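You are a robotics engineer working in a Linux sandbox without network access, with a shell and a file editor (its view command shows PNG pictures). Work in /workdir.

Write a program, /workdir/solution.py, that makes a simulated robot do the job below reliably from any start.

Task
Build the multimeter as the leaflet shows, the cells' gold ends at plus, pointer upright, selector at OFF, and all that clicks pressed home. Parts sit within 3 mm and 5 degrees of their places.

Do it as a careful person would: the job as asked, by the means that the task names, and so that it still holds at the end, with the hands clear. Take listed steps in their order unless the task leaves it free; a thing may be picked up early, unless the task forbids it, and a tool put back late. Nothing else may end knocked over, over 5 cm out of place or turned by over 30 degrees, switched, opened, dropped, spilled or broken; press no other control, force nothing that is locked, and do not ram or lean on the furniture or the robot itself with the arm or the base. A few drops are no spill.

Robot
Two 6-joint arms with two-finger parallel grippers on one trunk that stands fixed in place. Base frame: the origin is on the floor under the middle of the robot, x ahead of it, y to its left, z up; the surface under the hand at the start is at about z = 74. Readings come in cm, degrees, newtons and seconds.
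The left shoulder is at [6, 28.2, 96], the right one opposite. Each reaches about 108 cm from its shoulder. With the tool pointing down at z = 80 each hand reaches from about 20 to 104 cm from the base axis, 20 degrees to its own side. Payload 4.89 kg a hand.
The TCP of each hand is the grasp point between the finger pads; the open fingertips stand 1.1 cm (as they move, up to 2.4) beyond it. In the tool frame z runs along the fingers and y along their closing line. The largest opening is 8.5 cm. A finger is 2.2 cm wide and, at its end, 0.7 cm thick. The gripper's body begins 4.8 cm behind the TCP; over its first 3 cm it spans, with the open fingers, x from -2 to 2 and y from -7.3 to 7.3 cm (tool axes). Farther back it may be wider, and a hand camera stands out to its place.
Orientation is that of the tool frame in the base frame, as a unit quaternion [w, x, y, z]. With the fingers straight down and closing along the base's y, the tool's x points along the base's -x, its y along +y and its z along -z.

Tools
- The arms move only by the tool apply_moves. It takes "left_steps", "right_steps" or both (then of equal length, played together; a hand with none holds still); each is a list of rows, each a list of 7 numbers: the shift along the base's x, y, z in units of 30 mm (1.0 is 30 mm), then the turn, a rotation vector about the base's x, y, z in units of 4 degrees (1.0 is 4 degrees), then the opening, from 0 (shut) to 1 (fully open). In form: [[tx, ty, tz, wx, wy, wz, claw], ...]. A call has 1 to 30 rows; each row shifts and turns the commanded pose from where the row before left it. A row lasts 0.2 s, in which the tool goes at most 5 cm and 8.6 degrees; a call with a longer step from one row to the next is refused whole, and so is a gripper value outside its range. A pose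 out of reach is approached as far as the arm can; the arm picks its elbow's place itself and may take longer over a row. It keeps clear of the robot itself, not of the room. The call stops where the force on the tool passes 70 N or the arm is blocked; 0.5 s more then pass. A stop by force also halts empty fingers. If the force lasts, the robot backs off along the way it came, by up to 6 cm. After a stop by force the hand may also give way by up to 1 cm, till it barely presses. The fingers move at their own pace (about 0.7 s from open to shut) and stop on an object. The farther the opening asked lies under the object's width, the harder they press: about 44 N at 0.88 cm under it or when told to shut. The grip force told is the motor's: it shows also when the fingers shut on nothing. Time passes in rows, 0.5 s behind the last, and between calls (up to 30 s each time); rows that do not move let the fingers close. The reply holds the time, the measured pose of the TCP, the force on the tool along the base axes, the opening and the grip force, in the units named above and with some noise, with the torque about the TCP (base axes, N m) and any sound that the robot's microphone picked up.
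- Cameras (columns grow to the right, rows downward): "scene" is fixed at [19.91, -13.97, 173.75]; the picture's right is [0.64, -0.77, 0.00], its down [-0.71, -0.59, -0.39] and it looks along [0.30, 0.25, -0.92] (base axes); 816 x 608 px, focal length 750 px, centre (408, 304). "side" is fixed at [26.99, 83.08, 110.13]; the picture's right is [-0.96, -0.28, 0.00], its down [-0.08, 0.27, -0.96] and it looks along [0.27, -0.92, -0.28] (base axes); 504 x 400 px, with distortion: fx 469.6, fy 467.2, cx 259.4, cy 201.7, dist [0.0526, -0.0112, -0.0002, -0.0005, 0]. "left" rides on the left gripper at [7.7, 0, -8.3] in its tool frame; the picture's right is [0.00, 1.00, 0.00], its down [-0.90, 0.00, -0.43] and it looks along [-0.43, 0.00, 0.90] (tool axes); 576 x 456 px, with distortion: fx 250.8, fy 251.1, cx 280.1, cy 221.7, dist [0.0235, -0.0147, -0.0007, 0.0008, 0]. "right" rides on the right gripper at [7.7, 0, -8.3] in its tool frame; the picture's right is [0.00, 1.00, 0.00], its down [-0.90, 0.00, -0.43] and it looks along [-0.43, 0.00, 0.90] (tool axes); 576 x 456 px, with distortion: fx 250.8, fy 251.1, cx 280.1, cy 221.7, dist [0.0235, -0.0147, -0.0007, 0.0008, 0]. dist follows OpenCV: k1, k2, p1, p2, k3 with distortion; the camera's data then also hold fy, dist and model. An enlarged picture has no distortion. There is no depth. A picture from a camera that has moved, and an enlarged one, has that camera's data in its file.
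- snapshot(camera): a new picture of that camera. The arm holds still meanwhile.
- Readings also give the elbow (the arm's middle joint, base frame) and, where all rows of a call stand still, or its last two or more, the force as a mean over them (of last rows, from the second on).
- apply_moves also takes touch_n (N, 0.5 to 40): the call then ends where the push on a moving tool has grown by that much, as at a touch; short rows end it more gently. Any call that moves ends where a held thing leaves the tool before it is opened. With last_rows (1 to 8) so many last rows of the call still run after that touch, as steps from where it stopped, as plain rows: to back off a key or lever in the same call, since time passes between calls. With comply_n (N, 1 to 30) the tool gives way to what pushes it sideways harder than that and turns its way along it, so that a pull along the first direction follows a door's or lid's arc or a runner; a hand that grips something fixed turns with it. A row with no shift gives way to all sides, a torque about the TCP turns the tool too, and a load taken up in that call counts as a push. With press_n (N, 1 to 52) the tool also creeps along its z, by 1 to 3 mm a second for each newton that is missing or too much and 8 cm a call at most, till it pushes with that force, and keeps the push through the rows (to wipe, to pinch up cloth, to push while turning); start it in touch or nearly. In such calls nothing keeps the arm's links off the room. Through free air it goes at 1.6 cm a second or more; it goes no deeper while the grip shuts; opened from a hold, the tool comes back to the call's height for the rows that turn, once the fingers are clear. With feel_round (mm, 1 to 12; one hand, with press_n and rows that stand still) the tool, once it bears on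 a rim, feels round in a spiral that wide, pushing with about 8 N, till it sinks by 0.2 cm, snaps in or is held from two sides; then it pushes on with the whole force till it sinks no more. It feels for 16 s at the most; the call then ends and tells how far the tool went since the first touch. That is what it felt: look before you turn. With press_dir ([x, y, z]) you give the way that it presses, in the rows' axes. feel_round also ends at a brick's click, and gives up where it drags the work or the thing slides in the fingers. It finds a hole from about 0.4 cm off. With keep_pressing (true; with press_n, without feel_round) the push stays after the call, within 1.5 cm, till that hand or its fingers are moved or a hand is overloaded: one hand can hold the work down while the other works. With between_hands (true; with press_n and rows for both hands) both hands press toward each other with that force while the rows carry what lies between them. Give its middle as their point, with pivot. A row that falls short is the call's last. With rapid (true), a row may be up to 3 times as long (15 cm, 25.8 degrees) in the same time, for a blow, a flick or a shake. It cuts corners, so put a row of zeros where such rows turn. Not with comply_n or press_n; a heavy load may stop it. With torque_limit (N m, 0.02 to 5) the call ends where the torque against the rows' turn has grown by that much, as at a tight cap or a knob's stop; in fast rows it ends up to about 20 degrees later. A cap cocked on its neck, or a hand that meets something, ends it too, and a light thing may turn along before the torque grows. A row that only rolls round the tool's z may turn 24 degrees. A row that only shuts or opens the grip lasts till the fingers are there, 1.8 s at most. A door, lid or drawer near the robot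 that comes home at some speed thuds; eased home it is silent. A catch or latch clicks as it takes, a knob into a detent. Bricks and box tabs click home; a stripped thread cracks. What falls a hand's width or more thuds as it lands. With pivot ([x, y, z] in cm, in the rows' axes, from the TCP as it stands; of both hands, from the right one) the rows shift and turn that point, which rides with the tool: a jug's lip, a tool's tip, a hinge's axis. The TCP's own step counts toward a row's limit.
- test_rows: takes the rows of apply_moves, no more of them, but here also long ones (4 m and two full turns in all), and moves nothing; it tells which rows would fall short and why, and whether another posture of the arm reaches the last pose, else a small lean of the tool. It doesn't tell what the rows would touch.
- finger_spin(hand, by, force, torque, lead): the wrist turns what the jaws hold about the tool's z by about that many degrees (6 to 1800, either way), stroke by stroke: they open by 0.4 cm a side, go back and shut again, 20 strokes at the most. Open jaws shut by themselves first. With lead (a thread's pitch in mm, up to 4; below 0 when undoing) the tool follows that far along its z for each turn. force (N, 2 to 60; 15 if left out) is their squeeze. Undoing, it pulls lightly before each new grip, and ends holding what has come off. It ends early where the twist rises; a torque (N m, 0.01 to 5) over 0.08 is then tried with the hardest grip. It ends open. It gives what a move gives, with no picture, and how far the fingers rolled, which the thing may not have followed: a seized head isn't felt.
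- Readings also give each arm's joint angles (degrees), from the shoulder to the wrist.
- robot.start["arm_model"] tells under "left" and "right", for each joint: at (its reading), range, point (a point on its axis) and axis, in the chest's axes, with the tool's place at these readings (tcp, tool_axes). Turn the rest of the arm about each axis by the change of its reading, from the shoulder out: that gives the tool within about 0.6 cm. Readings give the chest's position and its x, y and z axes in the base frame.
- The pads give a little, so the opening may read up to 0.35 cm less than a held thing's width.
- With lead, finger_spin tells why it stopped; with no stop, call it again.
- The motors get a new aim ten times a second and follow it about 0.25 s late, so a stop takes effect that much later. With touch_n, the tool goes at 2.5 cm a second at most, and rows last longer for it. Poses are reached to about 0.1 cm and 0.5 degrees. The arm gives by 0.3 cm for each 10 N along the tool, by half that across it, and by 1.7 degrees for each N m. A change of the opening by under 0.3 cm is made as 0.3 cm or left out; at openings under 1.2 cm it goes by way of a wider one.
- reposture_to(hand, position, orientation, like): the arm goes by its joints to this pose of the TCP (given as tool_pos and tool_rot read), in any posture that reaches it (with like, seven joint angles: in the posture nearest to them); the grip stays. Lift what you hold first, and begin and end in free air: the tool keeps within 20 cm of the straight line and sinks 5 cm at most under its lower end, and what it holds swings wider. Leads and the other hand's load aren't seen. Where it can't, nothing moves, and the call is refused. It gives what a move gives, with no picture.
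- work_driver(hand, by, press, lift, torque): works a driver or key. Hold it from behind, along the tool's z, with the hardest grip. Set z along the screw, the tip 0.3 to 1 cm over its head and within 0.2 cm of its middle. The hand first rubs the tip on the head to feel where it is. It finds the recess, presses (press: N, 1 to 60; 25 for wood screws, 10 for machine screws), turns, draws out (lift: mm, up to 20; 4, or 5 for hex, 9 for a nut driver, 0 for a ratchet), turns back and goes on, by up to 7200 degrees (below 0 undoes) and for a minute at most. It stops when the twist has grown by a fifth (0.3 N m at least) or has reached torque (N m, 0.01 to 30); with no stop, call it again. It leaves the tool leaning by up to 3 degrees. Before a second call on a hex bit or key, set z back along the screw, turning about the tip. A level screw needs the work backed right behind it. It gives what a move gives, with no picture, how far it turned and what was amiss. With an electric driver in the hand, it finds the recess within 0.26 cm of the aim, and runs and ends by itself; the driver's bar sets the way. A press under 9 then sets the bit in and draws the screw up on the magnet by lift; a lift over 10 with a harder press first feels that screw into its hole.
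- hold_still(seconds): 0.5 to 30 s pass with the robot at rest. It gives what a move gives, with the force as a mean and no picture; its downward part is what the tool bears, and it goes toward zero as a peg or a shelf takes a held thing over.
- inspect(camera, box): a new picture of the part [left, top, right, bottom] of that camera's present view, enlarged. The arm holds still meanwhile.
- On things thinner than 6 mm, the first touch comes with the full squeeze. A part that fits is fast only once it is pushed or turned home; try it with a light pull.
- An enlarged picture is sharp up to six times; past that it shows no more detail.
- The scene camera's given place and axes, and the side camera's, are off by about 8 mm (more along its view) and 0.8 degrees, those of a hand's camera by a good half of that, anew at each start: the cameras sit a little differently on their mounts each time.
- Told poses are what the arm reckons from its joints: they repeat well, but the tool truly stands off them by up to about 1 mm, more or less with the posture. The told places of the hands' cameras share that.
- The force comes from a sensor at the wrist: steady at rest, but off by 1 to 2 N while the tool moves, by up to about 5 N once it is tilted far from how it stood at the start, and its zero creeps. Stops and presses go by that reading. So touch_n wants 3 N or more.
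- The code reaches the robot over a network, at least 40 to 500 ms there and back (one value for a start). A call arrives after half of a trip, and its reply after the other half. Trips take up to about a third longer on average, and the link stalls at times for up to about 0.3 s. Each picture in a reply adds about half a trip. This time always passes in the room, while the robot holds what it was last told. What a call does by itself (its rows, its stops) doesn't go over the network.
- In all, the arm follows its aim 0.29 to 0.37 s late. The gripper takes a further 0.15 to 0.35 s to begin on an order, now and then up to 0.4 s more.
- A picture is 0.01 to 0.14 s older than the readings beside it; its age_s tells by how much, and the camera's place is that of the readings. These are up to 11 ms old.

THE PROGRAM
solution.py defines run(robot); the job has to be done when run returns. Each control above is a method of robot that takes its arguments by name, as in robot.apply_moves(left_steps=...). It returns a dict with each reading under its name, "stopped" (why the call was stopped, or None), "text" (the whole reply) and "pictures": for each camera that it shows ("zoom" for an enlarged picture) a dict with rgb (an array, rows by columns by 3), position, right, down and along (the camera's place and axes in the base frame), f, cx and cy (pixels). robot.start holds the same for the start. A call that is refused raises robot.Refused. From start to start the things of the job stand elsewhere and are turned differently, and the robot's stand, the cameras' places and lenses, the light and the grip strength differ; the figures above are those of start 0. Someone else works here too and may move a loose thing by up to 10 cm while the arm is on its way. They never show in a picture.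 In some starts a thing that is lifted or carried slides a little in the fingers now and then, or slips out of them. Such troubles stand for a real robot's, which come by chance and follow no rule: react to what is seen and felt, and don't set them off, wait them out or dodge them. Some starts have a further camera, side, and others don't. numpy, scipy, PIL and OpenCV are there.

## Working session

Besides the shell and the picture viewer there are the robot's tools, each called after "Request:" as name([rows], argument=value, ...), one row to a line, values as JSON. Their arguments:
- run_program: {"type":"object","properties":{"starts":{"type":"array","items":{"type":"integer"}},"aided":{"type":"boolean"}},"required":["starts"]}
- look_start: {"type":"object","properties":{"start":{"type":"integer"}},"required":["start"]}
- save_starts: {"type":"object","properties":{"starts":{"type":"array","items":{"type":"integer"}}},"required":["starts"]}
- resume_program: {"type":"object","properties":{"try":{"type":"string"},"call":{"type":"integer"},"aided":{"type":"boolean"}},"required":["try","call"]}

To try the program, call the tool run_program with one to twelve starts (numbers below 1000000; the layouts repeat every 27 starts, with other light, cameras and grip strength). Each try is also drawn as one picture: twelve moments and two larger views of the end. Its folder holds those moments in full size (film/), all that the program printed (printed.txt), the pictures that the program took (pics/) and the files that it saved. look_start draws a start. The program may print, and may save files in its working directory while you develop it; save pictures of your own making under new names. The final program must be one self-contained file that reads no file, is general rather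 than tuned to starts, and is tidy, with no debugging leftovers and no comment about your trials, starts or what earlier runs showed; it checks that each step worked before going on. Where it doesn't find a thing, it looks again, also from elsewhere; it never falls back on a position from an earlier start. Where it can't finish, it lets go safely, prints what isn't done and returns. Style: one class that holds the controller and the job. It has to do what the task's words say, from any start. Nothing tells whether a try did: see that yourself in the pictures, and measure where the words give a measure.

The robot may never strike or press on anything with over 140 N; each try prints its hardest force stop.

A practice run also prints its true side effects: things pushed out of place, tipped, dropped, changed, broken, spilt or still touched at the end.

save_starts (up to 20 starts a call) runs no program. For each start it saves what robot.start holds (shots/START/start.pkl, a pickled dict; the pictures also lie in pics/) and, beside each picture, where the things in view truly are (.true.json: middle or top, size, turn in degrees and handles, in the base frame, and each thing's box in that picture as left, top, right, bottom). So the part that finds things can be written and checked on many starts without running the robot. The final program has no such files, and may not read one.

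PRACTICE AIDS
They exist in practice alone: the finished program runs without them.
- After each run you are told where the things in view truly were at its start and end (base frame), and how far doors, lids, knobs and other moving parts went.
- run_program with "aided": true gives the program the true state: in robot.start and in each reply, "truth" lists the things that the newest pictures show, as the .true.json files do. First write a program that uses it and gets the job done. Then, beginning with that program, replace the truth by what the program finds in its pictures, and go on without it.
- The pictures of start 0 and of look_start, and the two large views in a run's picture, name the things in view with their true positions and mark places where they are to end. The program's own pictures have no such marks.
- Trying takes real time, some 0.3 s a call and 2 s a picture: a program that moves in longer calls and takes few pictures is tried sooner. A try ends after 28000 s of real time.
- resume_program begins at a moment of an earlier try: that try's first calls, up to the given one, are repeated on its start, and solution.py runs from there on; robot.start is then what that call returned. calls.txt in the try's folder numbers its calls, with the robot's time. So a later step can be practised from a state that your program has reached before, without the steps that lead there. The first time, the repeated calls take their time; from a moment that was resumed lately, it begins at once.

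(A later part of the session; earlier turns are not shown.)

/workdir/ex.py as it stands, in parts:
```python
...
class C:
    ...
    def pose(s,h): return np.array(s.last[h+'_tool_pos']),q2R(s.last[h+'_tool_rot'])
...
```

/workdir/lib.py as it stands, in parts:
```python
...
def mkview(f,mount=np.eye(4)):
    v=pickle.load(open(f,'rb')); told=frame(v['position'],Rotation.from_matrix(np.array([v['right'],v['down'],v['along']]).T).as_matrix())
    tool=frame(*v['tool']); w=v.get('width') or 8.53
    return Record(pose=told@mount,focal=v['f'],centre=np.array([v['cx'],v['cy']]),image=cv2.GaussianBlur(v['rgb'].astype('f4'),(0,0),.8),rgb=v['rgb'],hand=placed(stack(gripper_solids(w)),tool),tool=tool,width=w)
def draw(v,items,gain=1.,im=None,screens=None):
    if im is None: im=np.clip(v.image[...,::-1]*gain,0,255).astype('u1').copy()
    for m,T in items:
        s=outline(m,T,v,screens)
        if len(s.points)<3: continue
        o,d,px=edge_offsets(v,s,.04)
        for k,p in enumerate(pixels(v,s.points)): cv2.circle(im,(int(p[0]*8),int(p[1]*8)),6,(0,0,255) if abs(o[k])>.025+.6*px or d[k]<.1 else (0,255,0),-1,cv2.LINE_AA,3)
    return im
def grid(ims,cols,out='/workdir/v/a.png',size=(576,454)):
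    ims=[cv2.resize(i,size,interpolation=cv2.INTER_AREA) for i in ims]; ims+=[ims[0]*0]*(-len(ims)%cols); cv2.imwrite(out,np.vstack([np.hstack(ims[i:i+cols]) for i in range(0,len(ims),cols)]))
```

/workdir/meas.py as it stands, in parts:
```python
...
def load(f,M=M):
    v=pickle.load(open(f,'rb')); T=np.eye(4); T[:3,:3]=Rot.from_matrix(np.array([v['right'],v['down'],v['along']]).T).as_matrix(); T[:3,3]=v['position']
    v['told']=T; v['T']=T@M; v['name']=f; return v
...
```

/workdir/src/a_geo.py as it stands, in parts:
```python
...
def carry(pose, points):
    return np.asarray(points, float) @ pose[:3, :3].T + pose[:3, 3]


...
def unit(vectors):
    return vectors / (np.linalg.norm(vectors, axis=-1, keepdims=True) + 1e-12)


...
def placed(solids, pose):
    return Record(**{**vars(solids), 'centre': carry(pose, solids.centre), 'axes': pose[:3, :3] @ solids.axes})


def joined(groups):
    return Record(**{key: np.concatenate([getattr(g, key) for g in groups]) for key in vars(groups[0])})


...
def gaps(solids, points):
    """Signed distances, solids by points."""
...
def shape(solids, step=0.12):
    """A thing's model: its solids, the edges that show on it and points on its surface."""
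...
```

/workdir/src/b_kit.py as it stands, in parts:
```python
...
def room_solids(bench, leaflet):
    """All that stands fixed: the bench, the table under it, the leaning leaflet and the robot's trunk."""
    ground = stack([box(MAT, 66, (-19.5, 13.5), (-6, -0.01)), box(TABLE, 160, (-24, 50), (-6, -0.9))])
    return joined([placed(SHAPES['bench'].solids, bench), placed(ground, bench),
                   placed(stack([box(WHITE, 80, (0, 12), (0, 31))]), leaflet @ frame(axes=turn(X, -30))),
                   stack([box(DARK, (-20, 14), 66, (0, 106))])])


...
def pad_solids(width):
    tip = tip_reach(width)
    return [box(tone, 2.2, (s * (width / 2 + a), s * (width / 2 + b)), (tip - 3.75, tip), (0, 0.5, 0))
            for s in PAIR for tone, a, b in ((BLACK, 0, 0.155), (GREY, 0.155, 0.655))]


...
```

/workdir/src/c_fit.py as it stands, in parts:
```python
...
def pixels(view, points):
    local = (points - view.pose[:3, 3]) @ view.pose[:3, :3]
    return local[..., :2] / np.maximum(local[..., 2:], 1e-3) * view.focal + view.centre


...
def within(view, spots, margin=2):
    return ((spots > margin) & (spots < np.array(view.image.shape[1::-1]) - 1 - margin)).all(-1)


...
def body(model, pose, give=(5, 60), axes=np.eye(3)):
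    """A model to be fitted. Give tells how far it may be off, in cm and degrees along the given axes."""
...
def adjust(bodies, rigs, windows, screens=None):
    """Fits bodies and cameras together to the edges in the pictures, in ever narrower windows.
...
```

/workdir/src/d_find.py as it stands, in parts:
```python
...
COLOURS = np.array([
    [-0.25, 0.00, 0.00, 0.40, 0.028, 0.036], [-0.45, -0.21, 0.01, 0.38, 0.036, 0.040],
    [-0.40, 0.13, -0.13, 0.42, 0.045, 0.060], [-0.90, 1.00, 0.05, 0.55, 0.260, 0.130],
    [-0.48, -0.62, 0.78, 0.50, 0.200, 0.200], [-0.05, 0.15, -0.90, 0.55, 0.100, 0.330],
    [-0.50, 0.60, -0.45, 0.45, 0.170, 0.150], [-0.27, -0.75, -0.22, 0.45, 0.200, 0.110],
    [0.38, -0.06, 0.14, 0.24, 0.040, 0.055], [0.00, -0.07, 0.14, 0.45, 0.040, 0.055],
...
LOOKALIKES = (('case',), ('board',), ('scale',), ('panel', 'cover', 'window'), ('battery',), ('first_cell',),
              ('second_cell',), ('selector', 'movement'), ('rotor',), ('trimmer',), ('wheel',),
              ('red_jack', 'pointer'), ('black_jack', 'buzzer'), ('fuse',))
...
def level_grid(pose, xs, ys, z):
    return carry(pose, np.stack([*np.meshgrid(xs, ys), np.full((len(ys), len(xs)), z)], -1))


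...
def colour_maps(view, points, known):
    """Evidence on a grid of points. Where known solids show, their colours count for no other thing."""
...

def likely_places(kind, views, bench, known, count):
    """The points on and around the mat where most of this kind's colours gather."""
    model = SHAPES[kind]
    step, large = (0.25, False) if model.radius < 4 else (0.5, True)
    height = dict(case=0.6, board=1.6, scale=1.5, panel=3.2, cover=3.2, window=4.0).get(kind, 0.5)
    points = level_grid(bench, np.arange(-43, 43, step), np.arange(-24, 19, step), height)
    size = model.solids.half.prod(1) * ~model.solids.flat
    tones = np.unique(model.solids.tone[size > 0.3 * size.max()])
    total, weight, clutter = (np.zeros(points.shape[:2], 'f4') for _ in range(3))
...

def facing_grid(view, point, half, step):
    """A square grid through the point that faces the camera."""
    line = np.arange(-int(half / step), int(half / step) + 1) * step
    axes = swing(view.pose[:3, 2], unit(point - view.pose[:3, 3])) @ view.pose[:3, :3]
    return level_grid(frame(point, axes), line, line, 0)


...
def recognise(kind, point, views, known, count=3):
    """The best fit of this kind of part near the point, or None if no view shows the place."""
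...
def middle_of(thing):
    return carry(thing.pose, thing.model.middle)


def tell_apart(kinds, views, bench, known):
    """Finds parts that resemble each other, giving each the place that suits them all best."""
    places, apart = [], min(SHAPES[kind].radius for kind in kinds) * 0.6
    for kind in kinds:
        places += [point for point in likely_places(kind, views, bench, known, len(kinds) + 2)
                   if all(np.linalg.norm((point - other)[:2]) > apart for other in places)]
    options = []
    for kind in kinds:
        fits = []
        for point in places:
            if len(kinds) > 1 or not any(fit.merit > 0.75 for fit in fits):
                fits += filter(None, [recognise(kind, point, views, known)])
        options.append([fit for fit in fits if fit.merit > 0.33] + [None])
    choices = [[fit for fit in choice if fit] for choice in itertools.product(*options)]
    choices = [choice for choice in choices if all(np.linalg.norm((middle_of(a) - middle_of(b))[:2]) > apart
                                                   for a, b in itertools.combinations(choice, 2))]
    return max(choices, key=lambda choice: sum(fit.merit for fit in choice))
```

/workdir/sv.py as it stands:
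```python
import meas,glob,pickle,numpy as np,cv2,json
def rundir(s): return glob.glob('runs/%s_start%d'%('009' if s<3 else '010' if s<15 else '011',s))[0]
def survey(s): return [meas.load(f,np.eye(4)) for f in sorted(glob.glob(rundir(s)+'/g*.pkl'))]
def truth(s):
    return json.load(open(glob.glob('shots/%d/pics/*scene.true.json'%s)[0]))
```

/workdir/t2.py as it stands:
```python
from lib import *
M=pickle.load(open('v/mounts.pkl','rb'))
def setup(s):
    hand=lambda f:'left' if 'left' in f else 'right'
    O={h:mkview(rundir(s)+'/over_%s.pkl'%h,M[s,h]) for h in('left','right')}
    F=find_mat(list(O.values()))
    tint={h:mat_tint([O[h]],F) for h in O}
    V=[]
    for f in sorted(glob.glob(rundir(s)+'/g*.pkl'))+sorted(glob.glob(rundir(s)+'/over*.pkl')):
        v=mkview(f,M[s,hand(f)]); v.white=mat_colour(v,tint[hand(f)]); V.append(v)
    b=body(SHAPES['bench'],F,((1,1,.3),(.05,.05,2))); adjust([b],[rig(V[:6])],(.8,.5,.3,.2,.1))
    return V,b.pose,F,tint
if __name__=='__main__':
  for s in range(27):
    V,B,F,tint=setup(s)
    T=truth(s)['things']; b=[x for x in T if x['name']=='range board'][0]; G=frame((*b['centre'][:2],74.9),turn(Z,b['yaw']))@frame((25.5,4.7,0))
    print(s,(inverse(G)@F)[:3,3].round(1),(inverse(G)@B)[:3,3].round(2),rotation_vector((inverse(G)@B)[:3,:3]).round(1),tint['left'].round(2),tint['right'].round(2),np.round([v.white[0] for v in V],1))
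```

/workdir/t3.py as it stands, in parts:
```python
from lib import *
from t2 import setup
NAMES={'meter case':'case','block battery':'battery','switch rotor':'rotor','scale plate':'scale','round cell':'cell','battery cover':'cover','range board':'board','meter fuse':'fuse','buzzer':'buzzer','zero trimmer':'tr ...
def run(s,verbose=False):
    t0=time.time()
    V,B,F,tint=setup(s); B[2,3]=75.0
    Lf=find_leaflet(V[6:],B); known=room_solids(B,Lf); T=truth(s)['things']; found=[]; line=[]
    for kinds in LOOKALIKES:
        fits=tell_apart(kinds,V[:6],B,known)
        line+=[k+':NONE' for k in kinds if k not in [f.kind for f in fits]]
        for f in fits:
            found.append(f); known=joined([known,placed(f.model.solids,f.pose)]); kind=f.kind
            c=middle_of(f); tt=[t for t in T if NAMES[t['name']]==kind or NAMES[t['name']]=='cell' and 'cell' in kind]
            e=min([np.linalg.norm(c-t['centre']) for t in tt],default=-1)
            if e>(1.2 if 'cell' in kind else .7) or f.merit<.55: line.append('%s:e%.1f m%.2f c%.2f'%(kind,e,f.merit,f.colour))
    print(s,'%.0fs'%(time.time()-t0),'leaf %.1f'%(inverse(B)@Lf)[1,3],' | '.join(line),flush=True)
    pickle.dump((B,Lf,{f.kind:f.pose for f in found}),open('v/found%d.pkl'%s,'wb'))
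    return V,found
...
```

View /workdir/v/a.png

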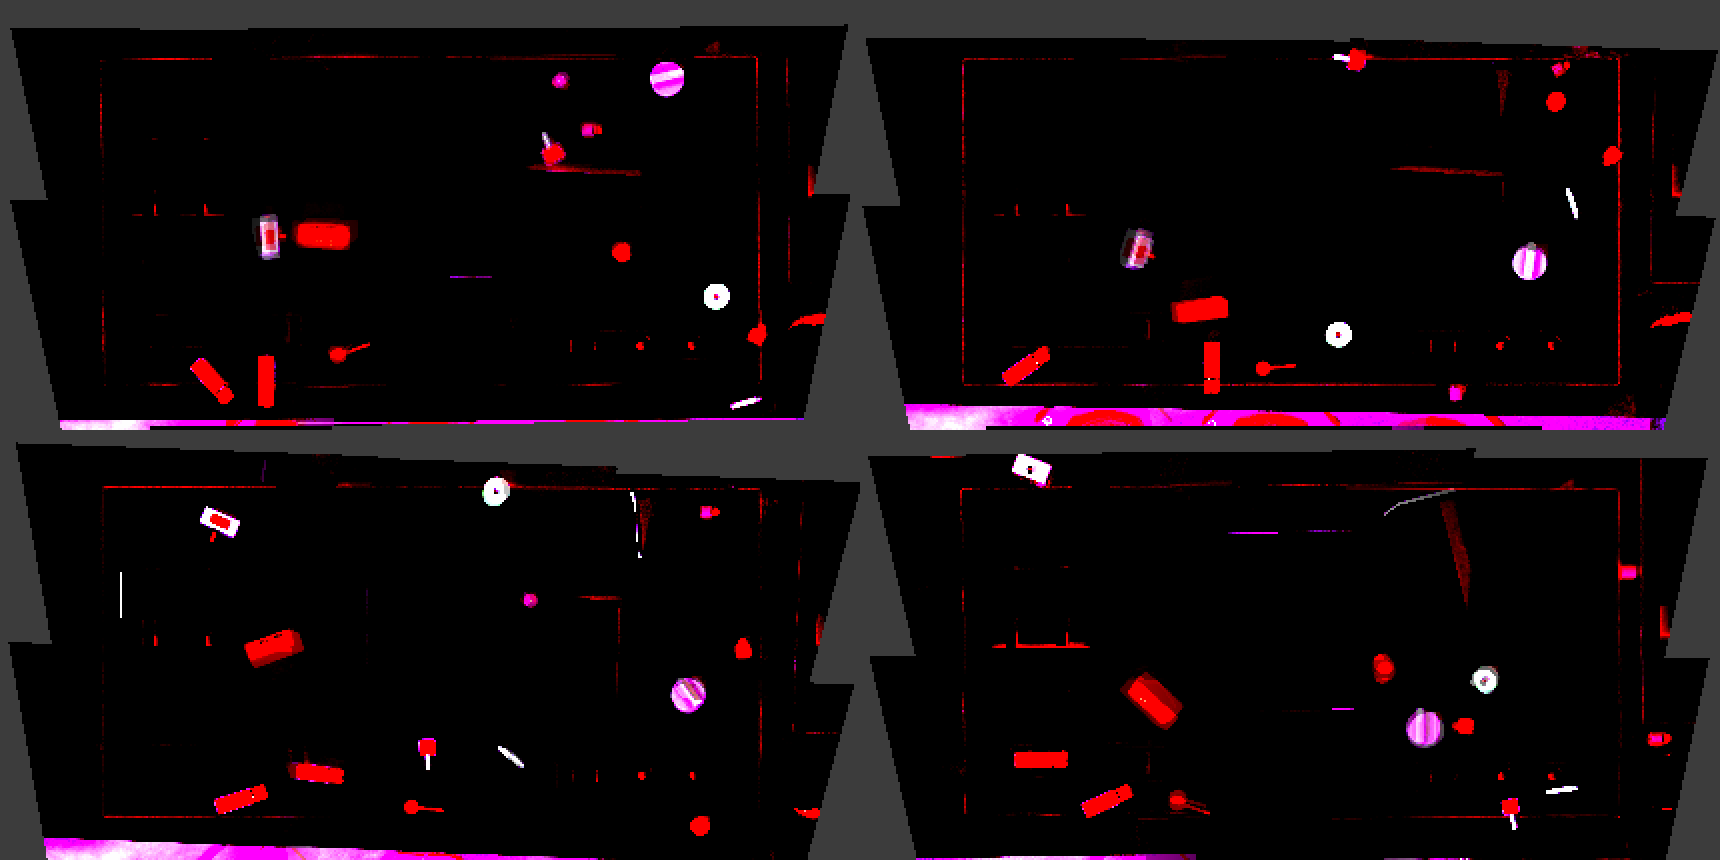

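```bash
cd /workdir; python3 - <<'E'
p='src/d_find.py'; s=open(p).read()
a=s.index('def likely_places('); b=s.index('def facing_grid(')
s=s[:a]+'''def seen_from_above(views, bench, known, height, step):
    """The views merged on a level grid: how well each point suits each tone, and whether something
    unknown lies there. The floor beyond the table's edge and thin slivers are left out."""
    ys = np.arange(-26, 20, step)
    points = level_grid(bench, np.arange(-43, 43, step), ys, height)
    total, weight = np.zeros(points.shape[:2] + (len(COLOURS) + 1,), 'f4'), np.zeros(points.shape[:2], 'f4')
    for view in views:
        rows, columns = np.nonzero(within(view, pixels(view, points)))
        if len(rows):
            part = np.s_[rows.min():rows.max() + 1, columns.min():columns.max() + 1]
            maps = colour_maps(view, points[part], known)
            share = maps.shown * unit(maps.rays)[..., 2] ** 12 * view.focal
            total[part] += share[..., None] * np.dstack([np.maximum(maps.suits, 0), maps.strange])
            weight[part] += share
    total /= np.maximum(weight, 1e-6)[..., None]
    floor = (((total[..., -1] > 0.3) | (weight == 0)) & (ys < -19.5)[:, None]).astype('u1')
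    floor = cv2.morphologyEx(floor, cv2.MORPH_OPEN, np.ones((1, int(14 / step)), 'u1'))
    total[cv2.dilate(floor, np.ones((5, 3), 'u1')) > 0] = 0
    strange = cv2.morphologyEx(np.ascontiguousarray(total[..., -1]), cv2.MORPH_OPEN, np.ones((2, 2), 'u1'))
    return Record(points=points, suits=total[..., :-1] * (strange > 0.1)[..., None], strange=strange)


def likely_places(kinds, views, bench, known):
    """The points on and around the mat where most of these kinds' colours gather."""
    step, shy = (0.2, 0.6) if SHAPES[kinds[0]].radius < 4 else (0.5, 0.4)
    height = dict(board=1.6, scale=1.5, panel=3.4, cover=3.4, window=3.4).get(kinds[0], 0.6)
    above, places = seen_from_above(views, bench, known, height, step), []
    for kind in kinds:
        model = SHAPES[kind]
        size = model.solids.half.prod(1) * ~model.solids.flat
        suits = (0.6 * above.suits[..., model.solids.tone[size.argmax()]] + 0.4 * above.suits[..., model.solids.tone].max(-1))
        inner = 0.8 * np.sqrt(np.prod(np.sort(np.ptp(model.skin, axis=0))[1:]) / np.pi) * (0.6 if kind == 'pointer' else 1)
        reach = int((model.radius + 1) / step) + 1
        radius = step * np.hypot(*np.mgrid[-reach:reach + 1, -reach:reach + 1])
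        core, ring = (radius < inner).astype('f4'), (np.abs(radius - model.radius - 0.6) < 0.4).astype('f4')
        merit = cv2.filter2D(suits, -1, core / core.sum()) - shy * cv2.filter2D(above.strange, -1, ring / ring.sum())
        for _ in range(len(kinds) + 2):
            row, column = np.unravel_index(merit.argmax(), merit.shape)
            if merit[row, column] > 0.06 and all(np.linalg.norm(above.points[row, column] - p) > 0.6 * model.radius for p in places):
                places.append(above.points[row, column])
            cv2.circle(merit, (int(column), int(row)), int(max(model.radius, 1.5) / step), -1, -1)
    return places


'''+s[b:]
a=s.index('def tell_apart(')
s=s[:a]+'''def overlap(one, other):
    return gaps(placed(one.model.solids, one.pose), carry(other.pose, other.model.skin)).min() < -0.3 or (
        np.linalg.norm(middle_of(one) - middle_of(other)) < 0.5 * min(one.model.radius, other.model.radius))


def tell_apart(kinds, views, bench, known):
    """Finds parts that resemble each other, giving each the place that suits them all best."""
    places, options = likely_places(kinds, views, bench, known), []
    for kind in kinds:
        fits = []
        for point in places:
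            if len(kinds) > 1 or not any(fit.merit > 0.75 for fit in fits):
                fits += filter(None, [recognise(kind, point, views, known)])
        options.append([fit for fit in fits if fit.merit > 0.33] + [None])
    choices = ([fit for fit in choice if fit] for choice in itertools.product(*options))
    return next(choice for choice in sorted(choices, key=lambda choice: -sum(fit.merit for fit in choice))
                if not any(overlap(a, b) for a, b in itertools.combinations(choice, 2)))
'''
s=s.replace("('selector', 'movement'), ('rotor',),","('selector', 'movement', 'rotor'),")
open(p,'w').write(s)
p='t3.py'; s=open(p).read()
s=s.replace("        fits=tell_apart(kinds","""        if kinds[0]=='battery':
            for h in('left','right'):
                pass
            hs=[('left' if 'left' in f else 'right') for f in sorted(glob.glob(rundir(s)+'/g*.pkl'))]; R=[]
            for h in('left','right'):
                W=[mkview(rundir(s)+'/f%d_%s.pkl'%(w,h),M[s,h]) for w in (30,100)]
                for v in W: v.marks=[body(shape(pad_solids(v.width),.1),v.tool)]
                R.append(rig([v for v,k in zip(V,hs) if k==h]+W,(.3,.6)))
            bs=[body(f.model,f.pose,((.5,.5,.1),(.3,.3,3))) for f in found]+[body(SHAPES['bench'],B,((.5,.5,.02),(.05,.05,1)))]
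            adjust(bs,R,(.3,.2,.14,.1,.07,.05))
            for v,k in zip(V,hs): v.pose=v.pose@R[k=='right'].offset
            B=bs[-1].pose; known=room_solids(B,Lf)
            for f,b in zip(found,bs): f.pose=b.pose; known=joined([known,placed(f.model.solids,f.pose)])
        fits=tell_apart(kinds""").replace("import setup","import setup,M")
open(p,'w').write(s)
E
export OMP_NUM_THREADS=1 OPENBLAS_NUM_THREADS=1; (python3 t3.py $(seq 0 13) > v/o1.txt 2>&1 &  python3 t3.py $(seq 14 26) > v/o2.txt 2>&1; wait); cat v/o1.txt v/o2.txt
```

```text
0 19s leaf 19.6 wheel:e0.2 m0.49 c0.42
1 21s leaf 16.8 cover:e0.7 m0.55 c0.71
2 23s leaf 18.0 board:e0.1 m0.43 c0.37
3 19s leaf 19.2 
4 19s leaf 17.7 
5 20s leaf 18.3 cover:e0.8 m0.65 c0.83
6 19s leaf 18.9 movement:e-1.0 m0.53 c0.41
7 22s leaf 18.3 
8 22s leaf 17.9 
9 22s leaf 17.2 
10 22s leaf 17.3 
11 23s leaf 18.2 
12 21s leaf 19.3 buzzer:e0.4 m0.50 c0.49
13 21s leaf 17.5 trimmer:e0.7 m0.68 c0.59 | black_jack:e0.1 m0.54 c0.46
14 22s leaf 15.9 movement:e-1.0 m0.53 c0.28
15 23s leaf 21.1 
16 22s leaf 19.0 
17 23s leaf 17.1 second_cell:e1.0 m0.47 c0.34
18 21s leaf 15.7 
19 19s leaf 16.9 
20 21s leaf 17.5 trimmer:e0.2 m0.44 c0.42
21 18s leaf 18.2 
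22 21s leaf 17.8 
23 22s leaf 18.7 black_jack:NONE
24 23s leaf 17.1 
25 21s leaf 20.1 
26 20s leaf 19.0 
```

```bash
cd /workdir; cat > t8.py <<'E'
from lib import *
from t2 import setup
from t3 import NAMES
ims=[]
for a in sys.argv[1:]:
    s,k=a.split(':'); s=int(s); V,B,F,tint=setup(s); B,Lf,P=pickle.load(open('v/found%d.pkl'%s,'rb'))
    c=carry(P[k],SHAPES[k].middle) if k in P else np.array([t['centre'] for t in truth(s)['things'] if NAMES[t['name']]==k][0])
    v=min(V[:6],key=lambda v:np.abs(pixels(v,c)-(288,227)).max()); u=pixels(v,c); r=(SHAPES[k].radius+1.5)*v.focal/35; z=150/r
    A=np.array([[z,0,150-z*u[0]],[0,z,150-z*u[1]]]); w=Record(**vars(v)); w.image=cv2.warpAffine(v.image,A,(300,300),flags=cv2.INTER_CUBIC); w.focal=v.focal*z; w.centre=A@[*v.centre,1]
    ims.append(draw(w,[(SHAPES[k],P[k])] if k in P else [],1.3))
grid(ims,5,size=(300,300))
E
python3 t8.py 0:wheel 1:cover 2:board 5:cover 6:movement 12:buzzer 14:movement 17:second_cell 20:trimmer 23:black_jack
```

```text
(no output)
```

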